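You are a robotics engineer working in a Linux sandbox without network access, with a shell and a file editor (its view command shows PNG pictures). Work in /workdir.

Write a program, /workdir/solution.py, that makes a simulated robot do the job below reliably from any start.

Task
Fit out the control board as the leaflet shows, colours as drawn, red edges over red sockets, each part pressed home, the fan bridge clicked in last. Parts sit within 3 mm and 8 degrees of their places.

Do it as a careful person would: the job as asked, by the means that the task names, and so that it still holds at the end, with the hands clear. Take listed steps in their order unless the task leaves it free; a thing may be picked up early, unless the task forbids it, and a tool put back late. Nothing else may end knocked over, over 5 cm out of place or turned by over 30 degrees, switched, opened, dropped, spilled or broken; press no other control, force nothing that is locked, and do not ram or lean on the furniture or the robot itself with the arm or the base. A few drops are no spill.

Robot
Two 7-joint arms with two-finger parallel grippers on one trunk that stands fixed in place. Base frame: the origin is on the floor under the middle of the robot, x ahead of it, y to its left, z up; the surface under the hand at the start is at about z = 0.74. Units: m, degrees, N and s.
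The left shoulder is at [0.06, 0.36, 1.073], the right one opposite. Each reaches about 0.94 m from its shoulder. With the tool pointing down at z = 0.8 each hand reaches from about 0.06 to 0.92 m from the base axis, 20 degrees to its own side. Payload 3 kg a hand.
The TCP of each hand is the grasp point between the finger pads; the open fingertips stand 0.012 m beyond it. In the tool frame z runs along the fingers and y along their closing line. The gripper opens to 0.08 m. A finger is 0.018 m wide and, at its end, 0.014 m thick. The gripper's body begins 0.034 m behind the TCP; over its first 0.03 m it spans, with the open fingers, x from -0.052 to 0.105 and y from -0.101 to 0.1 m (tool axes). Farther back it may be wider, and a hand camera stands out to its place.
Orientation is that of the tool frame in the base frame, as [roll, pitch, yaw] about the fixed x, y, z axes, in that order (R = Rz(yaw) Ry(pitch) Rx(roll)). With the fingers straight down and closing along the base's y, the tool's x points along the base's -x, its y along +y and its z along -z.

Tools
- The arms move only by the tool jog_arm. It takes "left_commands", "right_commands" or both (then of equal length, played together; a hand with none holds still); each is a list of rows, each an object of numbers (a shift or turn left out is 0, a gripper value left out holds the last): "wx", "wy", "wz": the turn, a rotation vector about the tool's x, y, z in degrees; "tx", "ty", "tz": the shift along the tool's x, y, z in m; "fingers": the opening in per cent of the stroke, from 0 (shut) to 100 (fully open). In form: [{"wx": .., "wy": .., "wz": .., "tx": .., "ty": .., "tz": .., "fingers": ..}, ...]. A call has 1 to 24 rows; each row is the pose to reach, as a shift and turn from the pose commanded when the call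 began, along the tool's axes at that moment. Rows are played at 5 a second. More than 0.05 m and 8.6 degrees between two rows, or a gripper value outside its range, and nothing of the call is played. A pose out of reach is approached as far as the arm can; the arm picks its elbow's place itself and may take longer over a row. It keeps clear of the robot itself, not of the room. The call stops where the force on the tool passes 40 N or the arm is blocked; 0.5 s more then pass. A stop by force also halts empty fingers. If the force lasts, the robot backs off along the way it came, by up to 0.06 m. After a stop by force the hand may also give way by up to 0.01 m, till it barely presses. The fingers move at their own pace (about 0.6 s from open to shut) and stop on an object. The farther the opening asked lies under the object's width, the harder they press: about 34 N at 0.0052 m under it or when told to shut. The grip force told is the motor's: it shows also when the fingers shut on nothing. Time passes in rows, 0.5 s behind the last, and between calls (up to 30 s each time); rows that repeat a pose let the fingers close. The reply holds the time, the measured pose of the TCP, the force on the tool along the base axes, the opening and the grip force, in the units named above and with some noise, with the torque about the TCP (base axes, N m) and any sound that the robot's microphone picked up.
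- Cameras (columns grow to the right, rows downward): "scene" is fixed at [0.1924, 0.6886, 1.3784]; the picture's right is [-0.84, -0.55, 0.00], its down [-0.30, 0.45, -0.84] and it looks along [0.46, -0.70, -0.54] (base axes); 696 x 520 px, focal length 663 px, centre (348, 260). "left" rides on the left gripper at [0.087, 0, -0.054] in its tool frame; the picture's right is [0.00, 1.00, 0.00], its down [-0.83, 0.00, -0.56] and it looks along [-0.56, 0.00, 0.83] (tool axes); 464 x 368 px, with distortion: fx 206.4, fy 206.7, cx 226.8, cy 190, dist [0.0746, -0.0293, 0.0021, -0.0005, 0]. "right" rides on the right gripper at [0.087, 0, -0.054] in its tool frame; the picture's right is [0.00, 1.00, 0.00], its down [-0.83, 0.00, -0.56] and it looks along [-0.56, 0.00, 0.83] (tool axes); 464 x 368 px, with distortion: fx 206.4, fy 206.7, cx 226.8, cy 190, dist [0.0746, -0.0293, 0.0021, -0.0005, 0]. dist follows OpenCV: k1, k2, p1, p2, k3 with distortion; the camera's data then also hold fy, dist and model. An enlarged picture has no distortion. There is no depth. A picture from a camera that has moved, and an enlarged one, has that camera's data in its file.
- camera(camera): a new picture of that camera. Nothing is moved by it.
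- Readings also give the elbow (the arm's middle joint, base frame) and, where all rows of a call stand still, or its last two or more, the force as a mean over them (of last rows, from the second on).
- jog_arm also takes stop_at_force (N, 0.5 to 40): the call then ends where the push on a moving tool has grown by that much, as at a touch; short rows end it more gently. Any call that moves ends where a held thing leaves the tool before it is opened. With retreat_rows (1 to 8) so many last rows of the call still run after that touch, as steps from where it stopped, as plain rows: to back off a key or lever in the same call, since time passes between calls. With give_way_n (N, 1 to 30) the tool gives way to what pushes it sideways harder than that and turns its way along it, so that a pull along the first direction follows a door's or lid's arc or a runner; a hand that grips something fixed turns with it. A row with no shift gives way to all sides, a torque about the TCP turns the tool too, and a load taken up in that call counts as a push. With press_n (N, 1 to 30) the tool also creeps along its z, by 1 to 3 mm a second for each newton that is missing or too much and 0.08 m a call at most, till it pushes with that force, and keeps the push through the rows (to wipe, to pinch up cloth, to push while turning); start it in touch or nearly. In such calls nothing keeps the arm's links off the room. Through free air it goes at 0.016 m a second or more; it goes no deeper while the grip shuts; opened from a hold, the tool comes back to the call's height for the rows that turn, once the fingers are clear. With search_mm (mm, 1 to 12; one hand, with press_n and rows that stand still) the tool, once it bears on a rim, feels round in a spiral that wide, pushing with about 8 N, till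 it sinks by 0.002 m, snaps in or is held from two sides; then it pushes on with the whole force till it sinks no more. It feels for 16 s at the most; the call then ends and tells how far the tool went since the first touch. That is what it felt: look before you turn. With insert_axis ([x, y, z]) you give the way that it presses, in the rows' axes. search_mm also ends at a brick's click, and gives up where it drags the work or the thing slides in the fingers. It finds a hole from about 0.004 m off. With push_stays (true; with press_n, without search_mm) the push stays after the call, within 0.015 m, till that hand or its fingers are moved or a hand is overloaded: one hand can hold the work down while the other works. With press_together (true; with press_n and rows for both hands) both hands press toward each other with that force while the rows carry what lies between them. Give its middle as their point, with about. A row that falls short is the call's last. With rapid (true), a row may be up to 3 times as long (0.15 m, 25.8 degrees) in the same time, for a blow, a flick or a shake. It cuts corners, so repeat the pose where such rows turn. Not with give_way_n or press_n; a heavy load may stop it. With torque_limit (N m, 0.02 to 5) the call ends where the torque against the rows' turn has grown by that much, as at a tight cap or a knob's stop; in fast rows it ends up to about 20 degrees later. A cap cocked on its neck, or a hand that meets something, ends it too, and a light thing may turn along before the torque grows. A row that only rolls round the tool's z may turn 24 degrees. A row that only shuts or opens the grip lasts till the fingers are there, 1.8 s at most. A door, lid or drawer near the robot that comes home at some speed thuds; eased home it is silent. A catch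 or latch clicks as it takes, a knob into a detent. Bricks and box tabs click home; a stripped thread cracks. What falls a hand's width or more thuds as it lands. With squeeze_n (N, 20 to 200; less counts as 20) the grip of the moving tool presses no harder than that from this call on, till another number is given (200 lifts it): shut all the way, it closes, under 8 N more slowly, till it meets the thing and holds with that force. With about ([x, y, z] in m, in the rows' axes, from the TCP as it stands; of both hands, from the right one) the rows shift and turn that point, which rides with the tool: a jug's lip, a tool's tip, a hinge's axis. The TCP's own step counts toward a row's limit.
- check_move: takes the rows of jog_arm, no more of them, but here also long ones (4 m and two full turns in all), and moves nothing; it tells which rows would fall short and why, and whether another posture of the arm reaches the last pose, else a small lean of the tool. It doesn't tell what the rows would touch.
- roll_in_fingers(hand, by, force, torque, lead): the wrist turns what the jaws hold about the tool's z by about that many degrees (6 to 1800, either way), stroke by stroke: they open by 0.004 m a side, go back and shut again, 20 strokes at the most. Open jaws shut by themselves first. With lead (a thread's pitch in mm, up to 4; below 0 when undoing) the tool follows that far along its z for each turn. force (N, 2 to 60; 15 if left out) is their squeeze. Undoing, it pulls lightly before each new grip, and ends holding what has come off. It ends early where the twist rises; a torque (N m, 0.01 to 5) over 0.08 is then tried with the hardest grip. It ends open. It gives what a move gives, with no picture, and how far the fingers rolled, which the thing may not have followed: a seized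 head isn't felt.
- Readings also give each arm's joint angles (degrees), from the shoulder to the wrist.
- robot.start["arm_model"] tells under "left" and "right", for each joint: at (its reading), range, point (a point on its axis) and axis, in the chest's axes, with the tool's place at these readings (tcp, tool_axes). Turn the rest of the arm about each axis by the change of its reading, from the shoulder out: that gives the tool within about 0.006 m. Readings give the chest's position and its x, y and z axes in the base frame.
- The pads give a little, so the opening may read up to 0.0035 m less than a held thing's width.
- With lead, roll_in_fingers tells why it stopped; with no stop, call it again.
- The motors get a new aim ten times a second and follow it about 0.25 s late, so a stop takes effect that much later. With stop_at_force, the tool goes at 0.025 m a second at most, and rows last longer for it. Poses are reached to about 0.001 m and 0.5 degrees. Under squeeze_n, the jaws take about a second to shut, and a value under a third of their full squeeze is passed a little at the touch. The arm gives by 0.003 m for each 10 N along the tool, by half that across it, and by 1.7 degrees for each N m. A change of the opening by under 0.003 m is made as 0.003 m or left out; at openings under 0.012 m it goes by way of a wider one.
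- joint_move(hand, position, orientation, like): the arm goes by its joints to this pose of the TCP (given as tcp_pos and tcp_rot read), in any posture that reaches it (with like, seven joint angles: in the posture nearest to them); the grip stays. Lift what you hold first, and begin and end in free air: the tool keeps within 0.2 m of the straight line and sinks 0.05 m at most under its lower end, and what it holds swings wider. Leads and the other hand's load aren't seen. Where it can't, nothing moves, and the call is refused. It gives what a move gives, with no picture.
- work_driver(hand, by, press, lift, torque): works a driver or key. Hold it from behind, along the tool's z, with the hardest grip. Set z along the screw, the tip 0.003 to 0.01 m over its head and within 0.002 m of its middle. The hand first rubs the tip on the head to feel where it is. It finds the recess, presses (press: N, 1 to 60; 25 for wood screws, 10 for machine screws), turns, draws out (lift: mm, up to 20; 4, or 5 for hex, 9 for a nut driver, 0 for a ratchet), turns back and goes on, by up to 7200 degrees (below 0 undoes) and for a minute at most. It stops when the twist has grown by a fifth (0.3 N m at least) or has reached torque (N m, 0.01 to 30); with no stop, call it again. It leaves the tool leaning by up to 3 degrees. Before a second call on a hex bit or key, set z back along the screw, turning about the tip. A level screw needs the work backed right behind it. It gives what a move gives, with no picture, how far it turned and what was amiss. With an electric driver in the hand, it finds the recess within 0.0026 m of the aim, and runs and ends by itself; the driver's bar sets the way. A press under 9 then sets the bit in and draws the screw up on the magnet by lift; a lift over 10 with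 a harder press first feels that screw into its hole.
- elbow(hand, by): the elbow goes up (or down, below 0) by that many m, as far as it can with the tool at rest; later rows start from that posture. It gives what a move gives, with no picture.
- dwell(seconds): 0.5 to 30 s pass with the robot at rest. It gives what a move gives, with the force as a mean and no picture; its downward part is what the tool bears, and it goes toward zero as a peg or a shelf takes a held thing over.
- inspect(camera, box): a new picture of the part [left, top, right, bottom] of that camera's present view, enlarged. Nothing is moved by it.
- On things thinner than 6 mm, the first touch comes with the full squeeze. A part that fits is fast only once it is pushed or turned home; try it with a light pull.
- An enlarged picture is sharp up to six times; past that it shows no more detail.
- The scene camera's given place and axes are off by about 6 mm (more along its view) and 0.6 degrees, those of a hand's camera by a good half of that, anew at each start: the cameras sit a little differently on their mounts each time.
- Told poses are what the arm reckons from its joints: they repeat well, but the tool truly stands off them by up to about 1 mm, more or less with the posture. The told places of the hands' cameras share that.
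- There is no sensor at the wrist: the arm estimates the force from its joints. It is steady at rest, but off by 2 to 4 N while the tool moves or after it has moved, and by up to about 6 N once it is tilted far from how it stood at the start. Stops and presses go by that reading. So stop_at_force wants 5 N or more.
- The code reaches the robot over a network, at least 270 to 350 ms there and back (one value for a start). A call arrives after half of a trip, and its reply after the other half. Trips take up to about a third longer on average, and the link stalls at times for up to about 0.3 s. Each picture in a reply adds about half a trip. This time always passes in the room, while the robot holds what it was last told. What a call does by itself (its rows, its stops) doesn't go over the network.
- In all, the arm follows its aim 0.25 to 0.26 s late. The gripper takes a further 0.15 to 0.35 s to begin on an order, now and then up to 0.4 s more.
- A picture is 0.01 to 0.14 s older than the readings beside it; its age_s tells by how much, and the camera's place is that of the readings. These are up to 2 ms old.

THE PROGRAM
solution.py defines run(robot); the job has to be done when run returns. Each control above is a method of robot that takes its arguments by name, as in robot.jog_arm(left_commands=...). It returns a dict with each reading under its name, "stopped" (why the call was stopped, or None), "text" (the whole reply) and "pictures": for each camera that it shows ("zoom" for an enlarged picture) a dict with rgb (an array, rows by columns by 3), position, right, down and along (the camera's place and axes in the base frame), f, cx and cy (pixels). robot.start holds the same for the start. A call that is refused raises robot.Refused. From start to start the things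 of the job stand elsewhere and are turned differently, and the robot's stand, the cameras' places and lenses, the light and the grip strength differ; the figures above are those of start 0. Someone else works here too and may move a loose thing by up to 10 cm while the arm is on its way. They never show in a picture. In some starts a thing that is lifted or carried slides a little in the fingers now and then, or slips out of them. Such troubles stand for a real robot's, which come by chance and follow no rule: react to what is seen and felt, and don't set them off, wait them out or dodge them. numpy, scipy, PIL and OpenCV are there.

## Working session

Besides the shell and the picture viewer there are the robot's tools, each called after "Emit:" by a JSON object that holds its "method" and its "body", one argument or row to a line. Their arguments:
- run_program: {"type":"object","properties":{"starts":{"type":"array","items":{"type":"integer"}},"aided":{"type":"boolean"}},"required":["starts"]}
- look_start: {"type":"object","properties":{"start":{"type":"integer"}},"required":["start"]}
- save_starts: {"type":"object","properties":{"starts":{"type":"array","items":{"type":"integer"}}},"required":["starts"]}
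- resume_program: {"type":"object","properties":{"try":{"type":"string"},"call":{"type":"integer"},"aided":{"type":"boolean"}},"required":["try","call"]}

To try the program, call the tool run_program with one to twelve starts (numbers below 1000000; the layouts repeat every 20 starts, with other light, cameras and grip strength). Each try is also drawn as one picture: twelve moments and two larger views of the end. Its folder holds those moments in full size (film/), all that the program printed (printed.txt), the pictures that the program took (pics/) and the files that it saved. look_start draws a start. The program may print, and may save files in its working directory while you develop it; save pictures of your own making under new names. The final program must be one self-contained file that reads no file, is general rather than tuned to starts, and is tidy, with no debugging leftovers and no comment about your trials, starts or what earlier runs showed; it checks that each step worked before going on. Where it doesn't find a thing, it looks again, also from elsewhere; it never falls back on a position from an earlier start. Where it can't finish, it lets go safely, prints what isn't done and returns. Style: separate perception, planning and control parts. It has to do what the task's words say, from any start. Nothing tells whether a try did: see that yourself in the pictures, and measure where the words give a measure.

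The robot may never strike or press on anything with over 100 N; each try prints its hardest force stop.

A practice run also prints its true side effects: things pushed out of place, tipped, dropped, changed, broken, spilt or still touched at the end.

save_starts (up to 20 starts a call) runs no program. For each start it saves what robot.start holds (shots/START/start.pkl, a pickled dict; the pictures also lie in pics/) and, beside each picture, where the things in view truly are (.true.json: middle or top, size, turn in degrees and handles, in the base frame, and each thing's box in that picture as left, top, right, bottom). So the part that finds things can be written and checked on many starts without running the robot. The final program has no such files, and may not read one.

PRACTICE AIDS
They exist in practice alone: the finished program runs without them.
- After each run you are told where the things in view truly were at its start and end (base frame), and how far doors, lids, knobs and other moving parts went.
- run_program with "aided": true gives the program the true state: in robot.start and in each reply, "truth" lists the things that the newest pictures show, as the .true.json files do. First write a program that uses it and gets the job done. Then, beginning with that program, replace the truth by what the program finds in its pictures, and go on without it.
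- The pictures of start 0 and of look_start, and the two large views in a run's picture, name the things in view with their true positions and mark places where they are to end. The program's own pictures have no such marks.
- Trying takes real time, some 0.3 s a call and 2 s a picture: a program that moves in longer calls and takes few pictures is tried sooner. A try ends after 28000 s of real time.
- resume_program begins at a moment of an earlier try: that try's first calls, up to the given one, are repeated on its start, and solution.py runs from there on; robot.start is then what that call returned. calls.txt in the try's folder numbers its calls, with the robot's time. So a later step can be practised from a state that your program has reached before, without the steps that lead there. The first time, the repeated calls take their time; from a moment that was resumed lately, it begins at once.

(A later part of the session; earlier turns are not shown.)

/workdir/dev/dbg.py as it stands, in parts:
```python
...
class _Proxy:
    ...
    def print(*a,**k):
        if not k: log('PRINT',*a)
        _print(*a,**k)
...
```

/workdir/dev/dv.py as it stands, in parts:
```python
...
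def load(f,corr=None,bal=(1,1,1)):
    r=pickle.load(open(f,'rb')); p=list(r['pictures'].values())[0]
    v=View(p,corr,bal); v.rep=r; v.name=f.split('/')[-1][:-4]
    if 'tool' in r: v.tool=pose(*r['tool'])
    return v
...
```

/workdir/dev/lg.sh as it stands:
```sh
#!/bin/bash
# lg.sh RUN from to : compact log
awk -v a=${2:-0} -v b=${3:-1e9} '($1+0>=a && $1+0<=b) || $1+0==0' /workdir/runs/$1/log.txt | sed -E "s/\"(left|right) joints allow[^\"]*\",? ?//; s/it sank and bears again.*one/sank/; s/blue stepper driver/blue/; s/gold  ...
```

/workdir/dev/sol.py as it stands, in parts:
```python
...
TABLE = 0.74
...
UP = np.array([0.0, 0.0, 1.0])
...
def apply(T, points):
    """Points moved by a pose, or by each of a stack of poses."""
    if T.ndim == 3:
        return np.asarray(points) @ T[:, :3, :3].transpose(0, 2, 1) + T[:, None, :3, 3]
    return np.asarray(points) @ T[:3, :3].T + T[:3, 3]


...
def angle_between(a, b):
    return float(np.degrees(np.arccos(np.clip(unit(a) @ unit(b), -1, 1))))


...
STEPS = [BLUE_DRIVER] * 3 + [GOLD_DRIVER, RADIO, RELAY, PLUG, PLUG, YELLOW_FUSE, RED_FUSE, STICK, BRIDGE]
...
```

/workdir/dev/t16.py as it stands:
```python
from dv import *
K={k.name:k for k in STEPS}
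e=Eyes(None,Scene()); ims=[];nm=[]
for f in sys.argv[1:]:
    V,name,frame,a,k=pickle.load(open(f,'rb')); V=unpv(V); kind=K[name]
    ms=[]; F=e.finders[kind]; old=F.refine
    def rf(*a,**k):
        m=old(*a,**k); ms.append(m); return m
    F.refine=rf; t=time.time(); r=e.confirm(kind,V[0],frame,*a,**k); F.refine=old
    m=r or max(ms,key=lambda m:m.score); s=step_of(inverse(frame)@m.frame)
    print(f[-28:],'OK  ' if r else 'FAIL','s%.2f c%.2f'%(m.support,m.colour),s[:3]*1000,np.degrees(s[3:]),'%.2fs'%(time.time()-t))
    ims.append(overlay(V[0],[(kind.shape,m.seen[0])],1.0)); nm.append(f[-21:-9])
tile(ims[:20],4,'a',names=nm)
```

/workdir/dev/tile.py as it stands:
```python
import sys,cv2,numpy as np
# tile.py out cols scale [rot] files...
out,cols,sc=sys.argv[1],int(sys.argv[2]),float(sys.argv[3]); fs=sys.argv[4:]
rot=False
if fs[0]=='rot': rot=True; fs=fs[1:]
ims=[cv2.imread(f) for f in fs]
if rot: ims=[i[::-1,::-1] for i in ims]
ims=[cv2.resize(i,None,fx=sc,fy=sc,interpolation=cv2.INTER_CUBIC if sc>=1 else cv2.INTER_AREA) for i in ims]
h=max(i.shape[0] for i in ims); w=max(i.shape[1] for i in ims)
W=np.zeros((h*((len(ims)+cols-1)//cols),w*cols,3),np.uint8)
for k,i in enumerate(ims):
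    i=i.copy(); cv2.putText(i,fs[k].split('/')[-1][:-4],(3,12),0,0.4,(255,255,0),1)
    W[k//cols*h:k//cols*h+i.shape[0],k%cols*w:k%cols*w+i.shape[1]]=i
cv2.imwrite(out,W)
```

View /workdir/v/a.png

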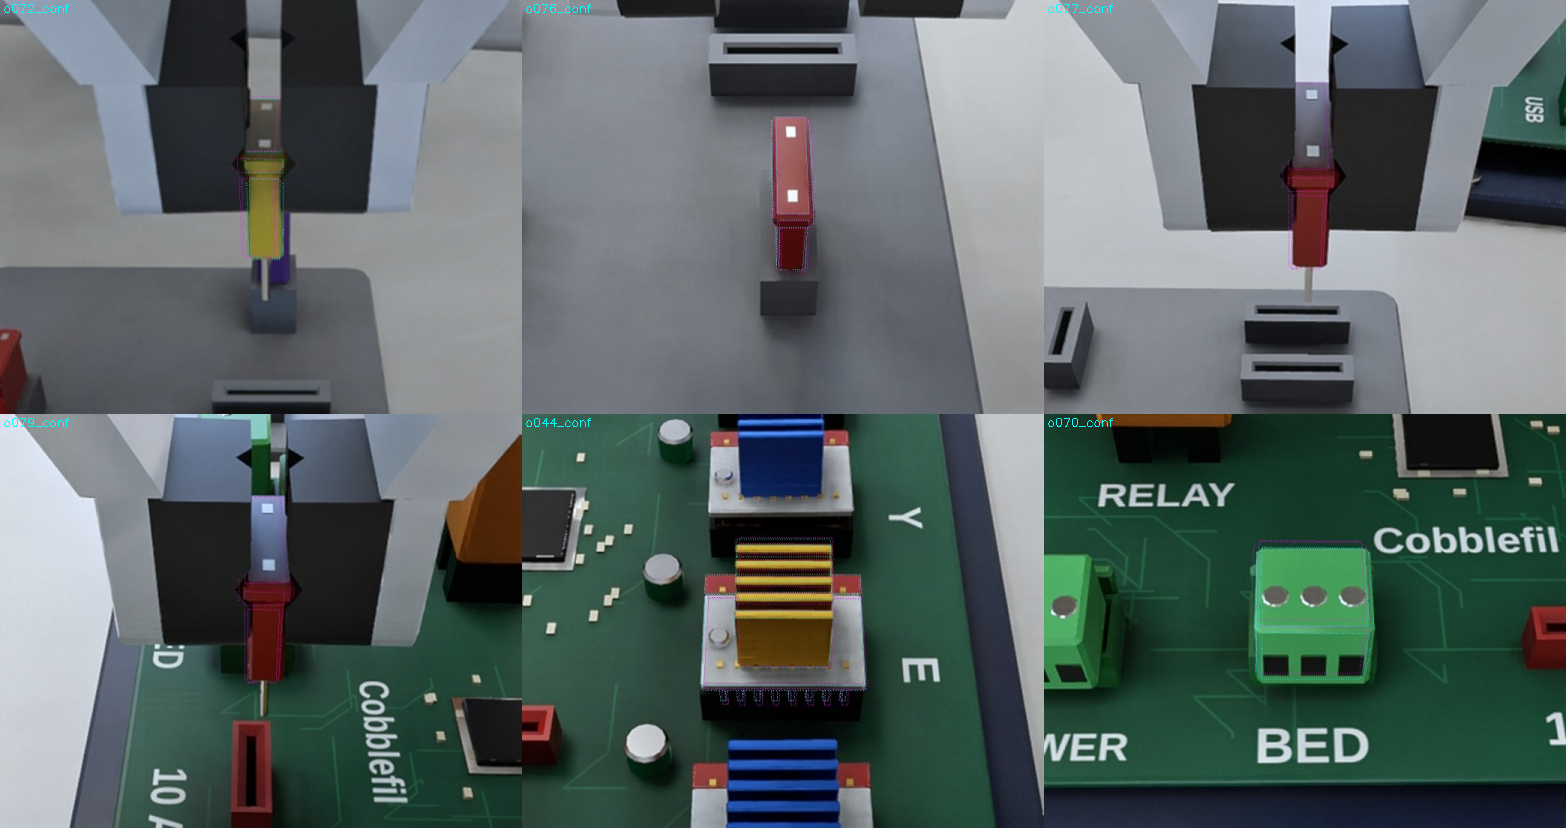

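```bash
cd /workdir; python dev/tile.py v/b.png 3 0.75 runs/015_start5/o06[0-5]*.jpg
```

```text
(no output)
```

View /workdir/v/b.png

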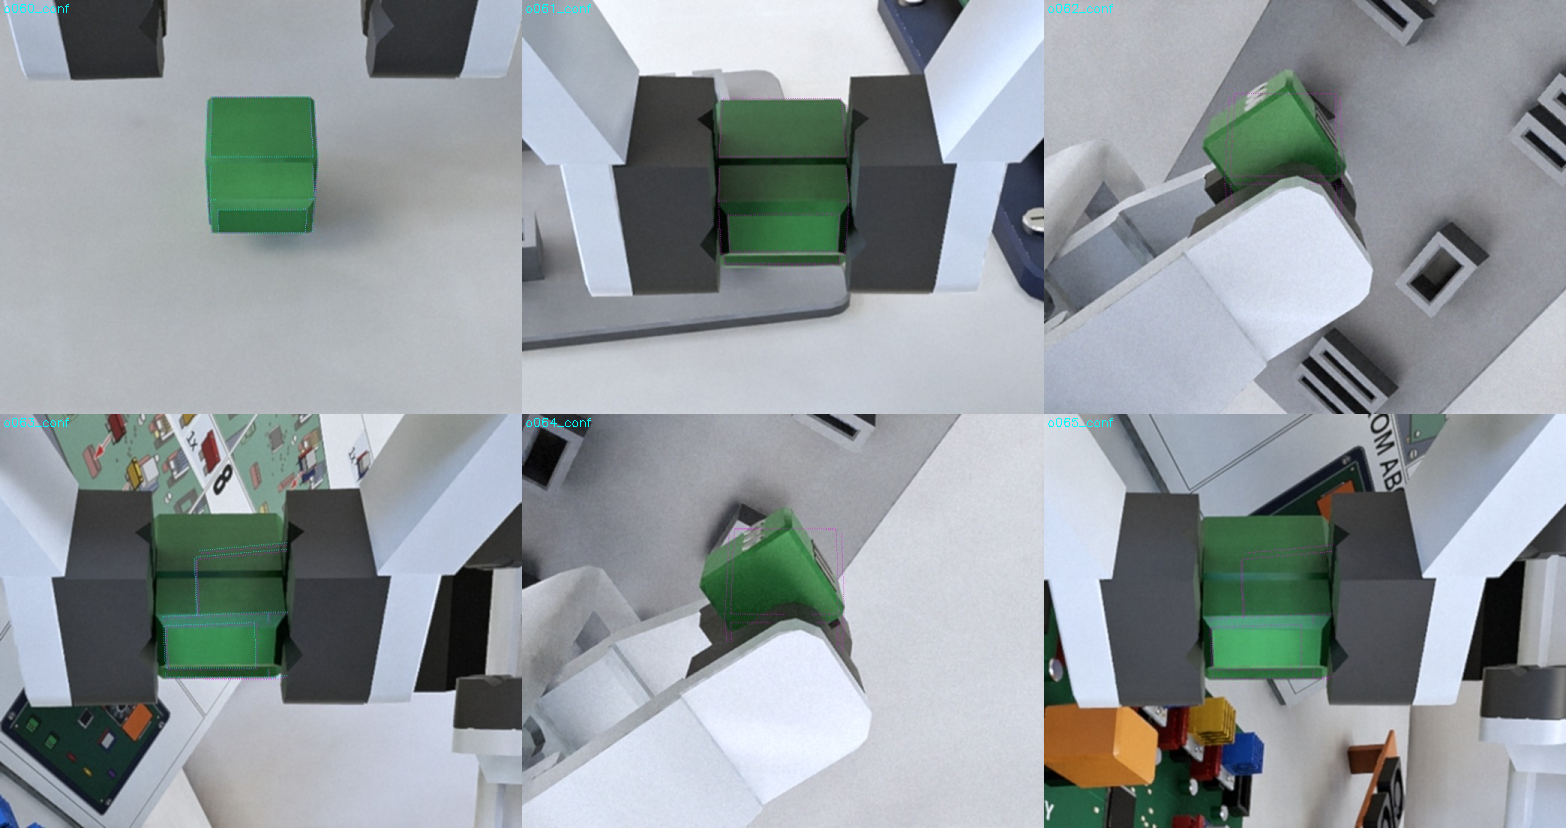

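```bash
cd /workdir; python dev/tile.py v/a.png 3 0.75 runs/015_start0/o05[6-9]*.jpg runs/015_start4/o071*.jpg runs/015_start4/o075*.jpg; cd dev; python - <<'E'
from dv import *
P=pickle.load(open('parts.pkl','rb')); KN={k.name:k for k in STEPS}
import collections
for r in P:
    k=KN[r[2]]; F=r[8]; low=apply(F,k.shape.corners)[:,2].min()-TABLE; t=angle_between(F[:3,2],UP)
    if low>0.002 and not ('fuse' in k.name or 'stick' in k.name): print(r[0],k.name,'low %.1f tilt %.0f z %.1f'%(low*1000,t,(F[2,3]-TABLE)*1000))
E
```

```text
0 terminal plug low 4.0 tilt 91 z 14.7
0 relay low 6.6 tilt 1 z 14.5
1 blue stepper driver low 3.0 tilt 105 z 13.7
1 radio module low 3.6 tilt 1 z 9.8
2 blue stepper driver low 3.1 tilt 107 z 14.3
10 relay low 4.1 tilt 90 z 12.1
11 blue stepper driver low 2.1 tilt 106 z 13.1
14 relay low 4.6 tilt 0 z 12.5
14 terminal plug low 4.0 tilt 90 z 14.5
17 relay low 4.4 tilt 90 z 12.4
18 relay low 4.2 tilt 0 z 12.2
```

View /workdir/v/a.png

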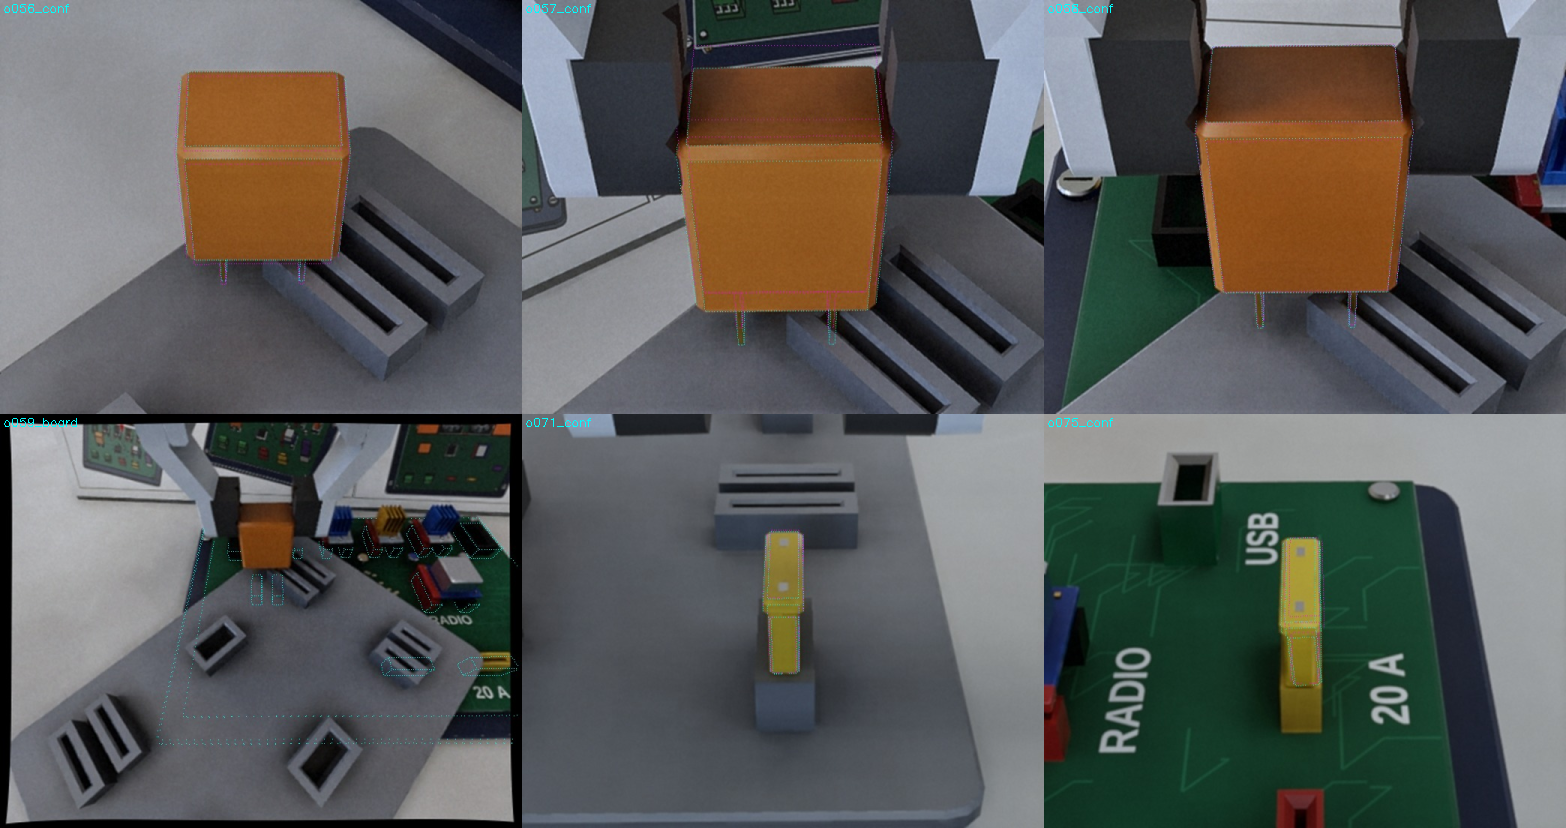

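```bash
cd /workdir; dev/lg.sh 015_start5 190 330| grep -v identify | cut -c1-260; dev/lg.sh 015_start4 425 480; ls runs/015_start5/film runs/015_start5/pics | head -30
```

```text
 195.7 surveyed; missing [] holders 2 leaflet [-20. 150.   0.]
 195.7 PICK blue right w12.8 lean32 own30 m0.23 at [ 8.7  0.  21.8] close [ 0. -1.  0.]
 208.5   confirm blue OK o015_conf s0.85 c0.85 [-0.1  0.7 -0.7] [-0.8 -0.6 -0.1]
 214.0   closed right 0.012 38.2 [1.7, -0.9, 0.8]
 217.6   confirm blue OK o016_conf s0.94 c0.85 [-0.5  0.5 -0.4] [ 0.4 -1.7  0.2]
 217.6 SEAT right 0
 225.6   confirm blue OK o017_conf s0.93 c0.88 [ 0.4 -0.   0. ] [-0.1  0.   0.1]
 225.6   board o018_board [-1.4 -0.8  0.2] [-0.  -0.1 -0.1] s0.66
 228.2    above [0.3 0.6 9.6] [0.3 0.  0.3] [-0.7, -1.0, -0.4] 0.012
 236.6    play right {'press_n': 25, 'search_mm': 3} ['the right went: [-0.0006, -0.003, -0.0067]', 'stopped in row 8 (right hand): it sank and bears again, or is held from two sides; the commanded po
 236.6    search [ 1.9  0.5 -1.1] [1.2 3.4 0.4] [1.5, -0.5, 0.1] 0.012
 240.2   confirm blue OK o019_conf s0.52 c0.83 [0.1 0.2 0.8] [-0.1 -0.2 -1.9]
 240.2 PICK blue right w23.0 lean16 own90 m0.01 at [ 6.5  0.  -2.8] close [ 0. -1.  0.]
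 247.1   confirm blue OK o020_conf s0.97 c0.85 [-0.8  0.2  2. ] [-0.5 -0.7 -0.2]
 252.5   closed right 0.0223 37.6 [1.7, -2.8, 1.3]
 255.5   confirm blue OK o021_conf s0.97 c0.85 [ 0.4  0.1 -0. ] [-0.3  0.4  0. ]
 255.5 PASS right top w12.8 tip9.4 close[0. 1. 0.] m0.88 z0.87
 266.0   confirm blue OK o022_conf s0.94 c0.94 [ 0.1  1.2 -3.5] [0.4 1.  0.1]
 271.4   closed left 0.0121 38.5 [-0.5, 1.8, -2.5]
 278.2   confirm blue OK o023_conf s0.96 c0.91 [-0.1 -0.1  0.4] [-0.1  0.8  0. ]
 278.2 SEAT left 1
 283.4   confirm blue OK o024_conf s0.88 c0.95 [-1.  -0.   0.7] [-0.2  0.5 -0.2]
 283.4   board o025_board [1.3 0.7 0.4] [0.1 0.  0.6] s0.87
 286.2    above [-0.  -0.3  9.4] [-0.2 -0.2  0. ] [-0.7, -0.9, -0.9] 0.0121
 296.2    play left {'press_n': 25, 'search_mm': 3} ['the left went: [-0.0014, -0.0001, -0.0056]', 'heard: snap', 'stopped in row 8 (left hand): it sank and bears again, or is held from two sides; the
 296.2    search [ 0.  -0.3 -0.3] [ 1.  -0.6 -0.2] [0.1, -1.3, 1.0] 0.0121
 299.8   confirm blue OK o026_conf s0.64 c0.92 [-0.5 -0.4  1.6] [ 0.1  0.2 -0.1]
 299.8 PICK blue left w23.0 lean1 own105 m0.13 at [5.3 0.  3.8] close [ 0. -1.  0.]
 307.7   confirm blue OK o027_conf s0.96 c0.89 [-0.4 -0.4  0.1] [-0.1 -1.  -0. ]
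 312.6   closed left 0.0222 38.0 [-0.4, -0.7, -1.0]
 315.5   confirm blue OK o028_conf s0.93 c0.80 [ 0.4 -0.1  0.1] [ 0.2  0.7 -0.2]
 315.5 PASS left top w12.8 tip6.4 close[1. 0. 0.] m1.00 z0.88
 327.6   confirm blue OK o029_conf s0.53 c0.81 [-1.1  2.  -1.3] [-0.7  0.8  0. ]
 426.4   closed left 0.0224 28.8 [-0.8, 0.7, 1.0]
 429.3   confirm gold OK o039_conf s0.95 c0.84 [ 0.9 -0.6 -0. ] [0.3 1.  0.2]
 429.3 PASS left top w12.8 tip9.4 close[ 0. -1.  0.] m0.88 z0.87
 439.3   confirm gold OK o040_conf s0.72 c0.75 [-0.2  0.3 -0.7] [-0.4  0.9 -0.4]
 444.7   closed right 0.0122 28.6 [-2.1, 1.8, -0.6]
 451.3   confirm gold OK o041_conf s0.71 c0.80 [-1.2 -0.1 -1.2] [ 0.1 -2.7 -0.1]
 451.3 SEAT right 2
 459.7   confirm gold OK o042_conf s0.65 c0.85 [-0.1 -0.1 -0.5] [ 0.  -1.7 -0. ]
 459.7   board o043_board [-0.7  0.2 -0.1] [0. 0. 0.] s0.79
 463.3    above [-0.2  0.4 10.8] [-0.2 -0.1 -0.2] [-2.9, 0.8, 1.0] 0.0122
 473.1    play right {'press_n': 25, 'search_mm': 3} ['the right went: [-0.0001, 0.0006, -0.005]', 'heard: snap', 'stopped in row 8 (right hand): it sank and bears again, or is held from two sides; th
 473.1    search [-1.  -0.1 -1.1] [-0.1 -0.6  0.1] [-2.4, 1.1, 0.9] 0.0122
 476.6   confirm gold OK o044_conf s0.70 c0.79 [ 0.4 -0.3  1.4] [0.1 5.  0.2]
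 476.6 PICK radio module left w18.1 lean0 own0 m1.00 at [ 2.   0.  18.1] close [0. 1. 0.]
runs/015_start5/film:
00_0s.png
01_27s.png
02_70s.png
03_95s.png
04_125s.png
05_157s.png
06_228s.png
07_283s.png
08_352s.png
09_434s.png
10_596s.png
11_693s.png

runs/015_start5/pics:
000_left.json
000_left.png
000_right.json
000_right.png
000_scene.json
000_scene.png
005_right.json
005_right.png
009_zoom.json
009_zoom.png
012_zoom.json
012_zoom.png
016_zoom.json
016_zoom.png
018_zoom.json
```

```bash
cd /workdir; ls runs/015_start4 | grep -v "^o0\|^st_"; ls runs/015_start4/pics | grep -c true; ls shots/4 shots/4/pics; python -c "
import json;d=json.load(open('shots/4/pics/000_scene.true.json'));print(str(d)[:900])"; cd dev; python t16.py ../runs/015_start4/o07[2-3,7-9]*.pkl ../runs/015_start4/o08[01]*.pkl ../runs/015_start5/o061*.pkl
```

```text
calls.txt
film
film.png
log.txt
pics
printed.txt
solution.py
0
shots/4:
pics
start.pkl

shots/4/pics:
000_left.json
000_left.png
000_left.true.json
000_right.json
000_right.png
000_right.true.json
000_scene.json
000_scene.png
000_scene.true.json
{'time_s': 0.0, 'things': [{'name': 'stepper driver', 'centre': [0.369, 0.056, 0.749], 'size': [0.019, 0.023, 0.024], 'yaw': -60.0, 'tilt': 106, 'foot_top_z': [0.736, 0.761], 'box': [308, 328, 324, 344]}, {'name': 'terminal plug', 'centre': [0.373, -0.151, 0.747], 'size': [0.016, 0.014, 0.022], 'yaw': -54.0, 'tilt': 90, 'foot_top_z': [0.74, 0.754], 'box': [346, 254, 360, 266]}, {'name': 'relay', 'centre': [0.29, -0.156, 0.748], 'size': [0.022, 0.016, 0.032], 'yaw': -21.0, 'tilt': 90, 'foot_top_z': [0.74, 0.756], 'box': [391, 257, 409, 275]}, {'name': 'stepper driver', 'centre': [0.317, 0.094, 0.749], 'size': [0.019, 0.023, 0.024], 'yaw': 5.0, 'tilt': 106, 'foot_top_z': [0.736, 0.761], 'box': [331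, 350, 351, 370]}, {'name': 'terminal plug', 'centre': [0.465, 0.081, 0.747], 'size': [0.016, 0.014, 0.022], 'yaw': -140.0, 'tilt': 90, 'foot_top_z': [0.74, 0.754], 'box': [245, 325, 258, 343]}, 
uns/015_start4/o072_conf.pkl OK   s0.67 c0.63 [-0.09  0.7  -0.3 ] [-0.32 -0.61  0.32] 0.35s
uns/015_start4/o073_conf.pkl OK   s0.65 c0.67 [-0.2  -0.09 -0.07] [-0.2  -0.03  0.39] 0.40s
uns/015_start4/o077_conf.pkl FAIL s0.83 c0.58 [0.03 0.44 0.14] [-0.08 -1.19  0.16] 0.40s
uns/015_start4/o078_conf.pkl FAIL s0.82 c0.57 [-0.6   0.37 -0.12] [0.02 0.2  0.74] 0.43s
uns/015_start4/o079_conf.pkl FAIL s0.83 c0.55 [0.09 0.36 0.26] [-0.09 -1.    0.54] 0.43s
uns/015_start4/o080_conf.pkl FAIL s0.73 c0.56 [-0.4   0.37  0.01] [ 0.11 -0.03  0.74] 0.42s
uns/015_start4/o081_conf.pkl FAIL s0.78 c0.57 [-0.61  0.37 -0.11] [0.04 0.27 0.76] 0.43s
uns/015_start5/o061_conf.pkl FAIL s0.89 c0.55 [ 0.    0.06 -0.31] [0.1  0.57 0.16] 0.07s
```

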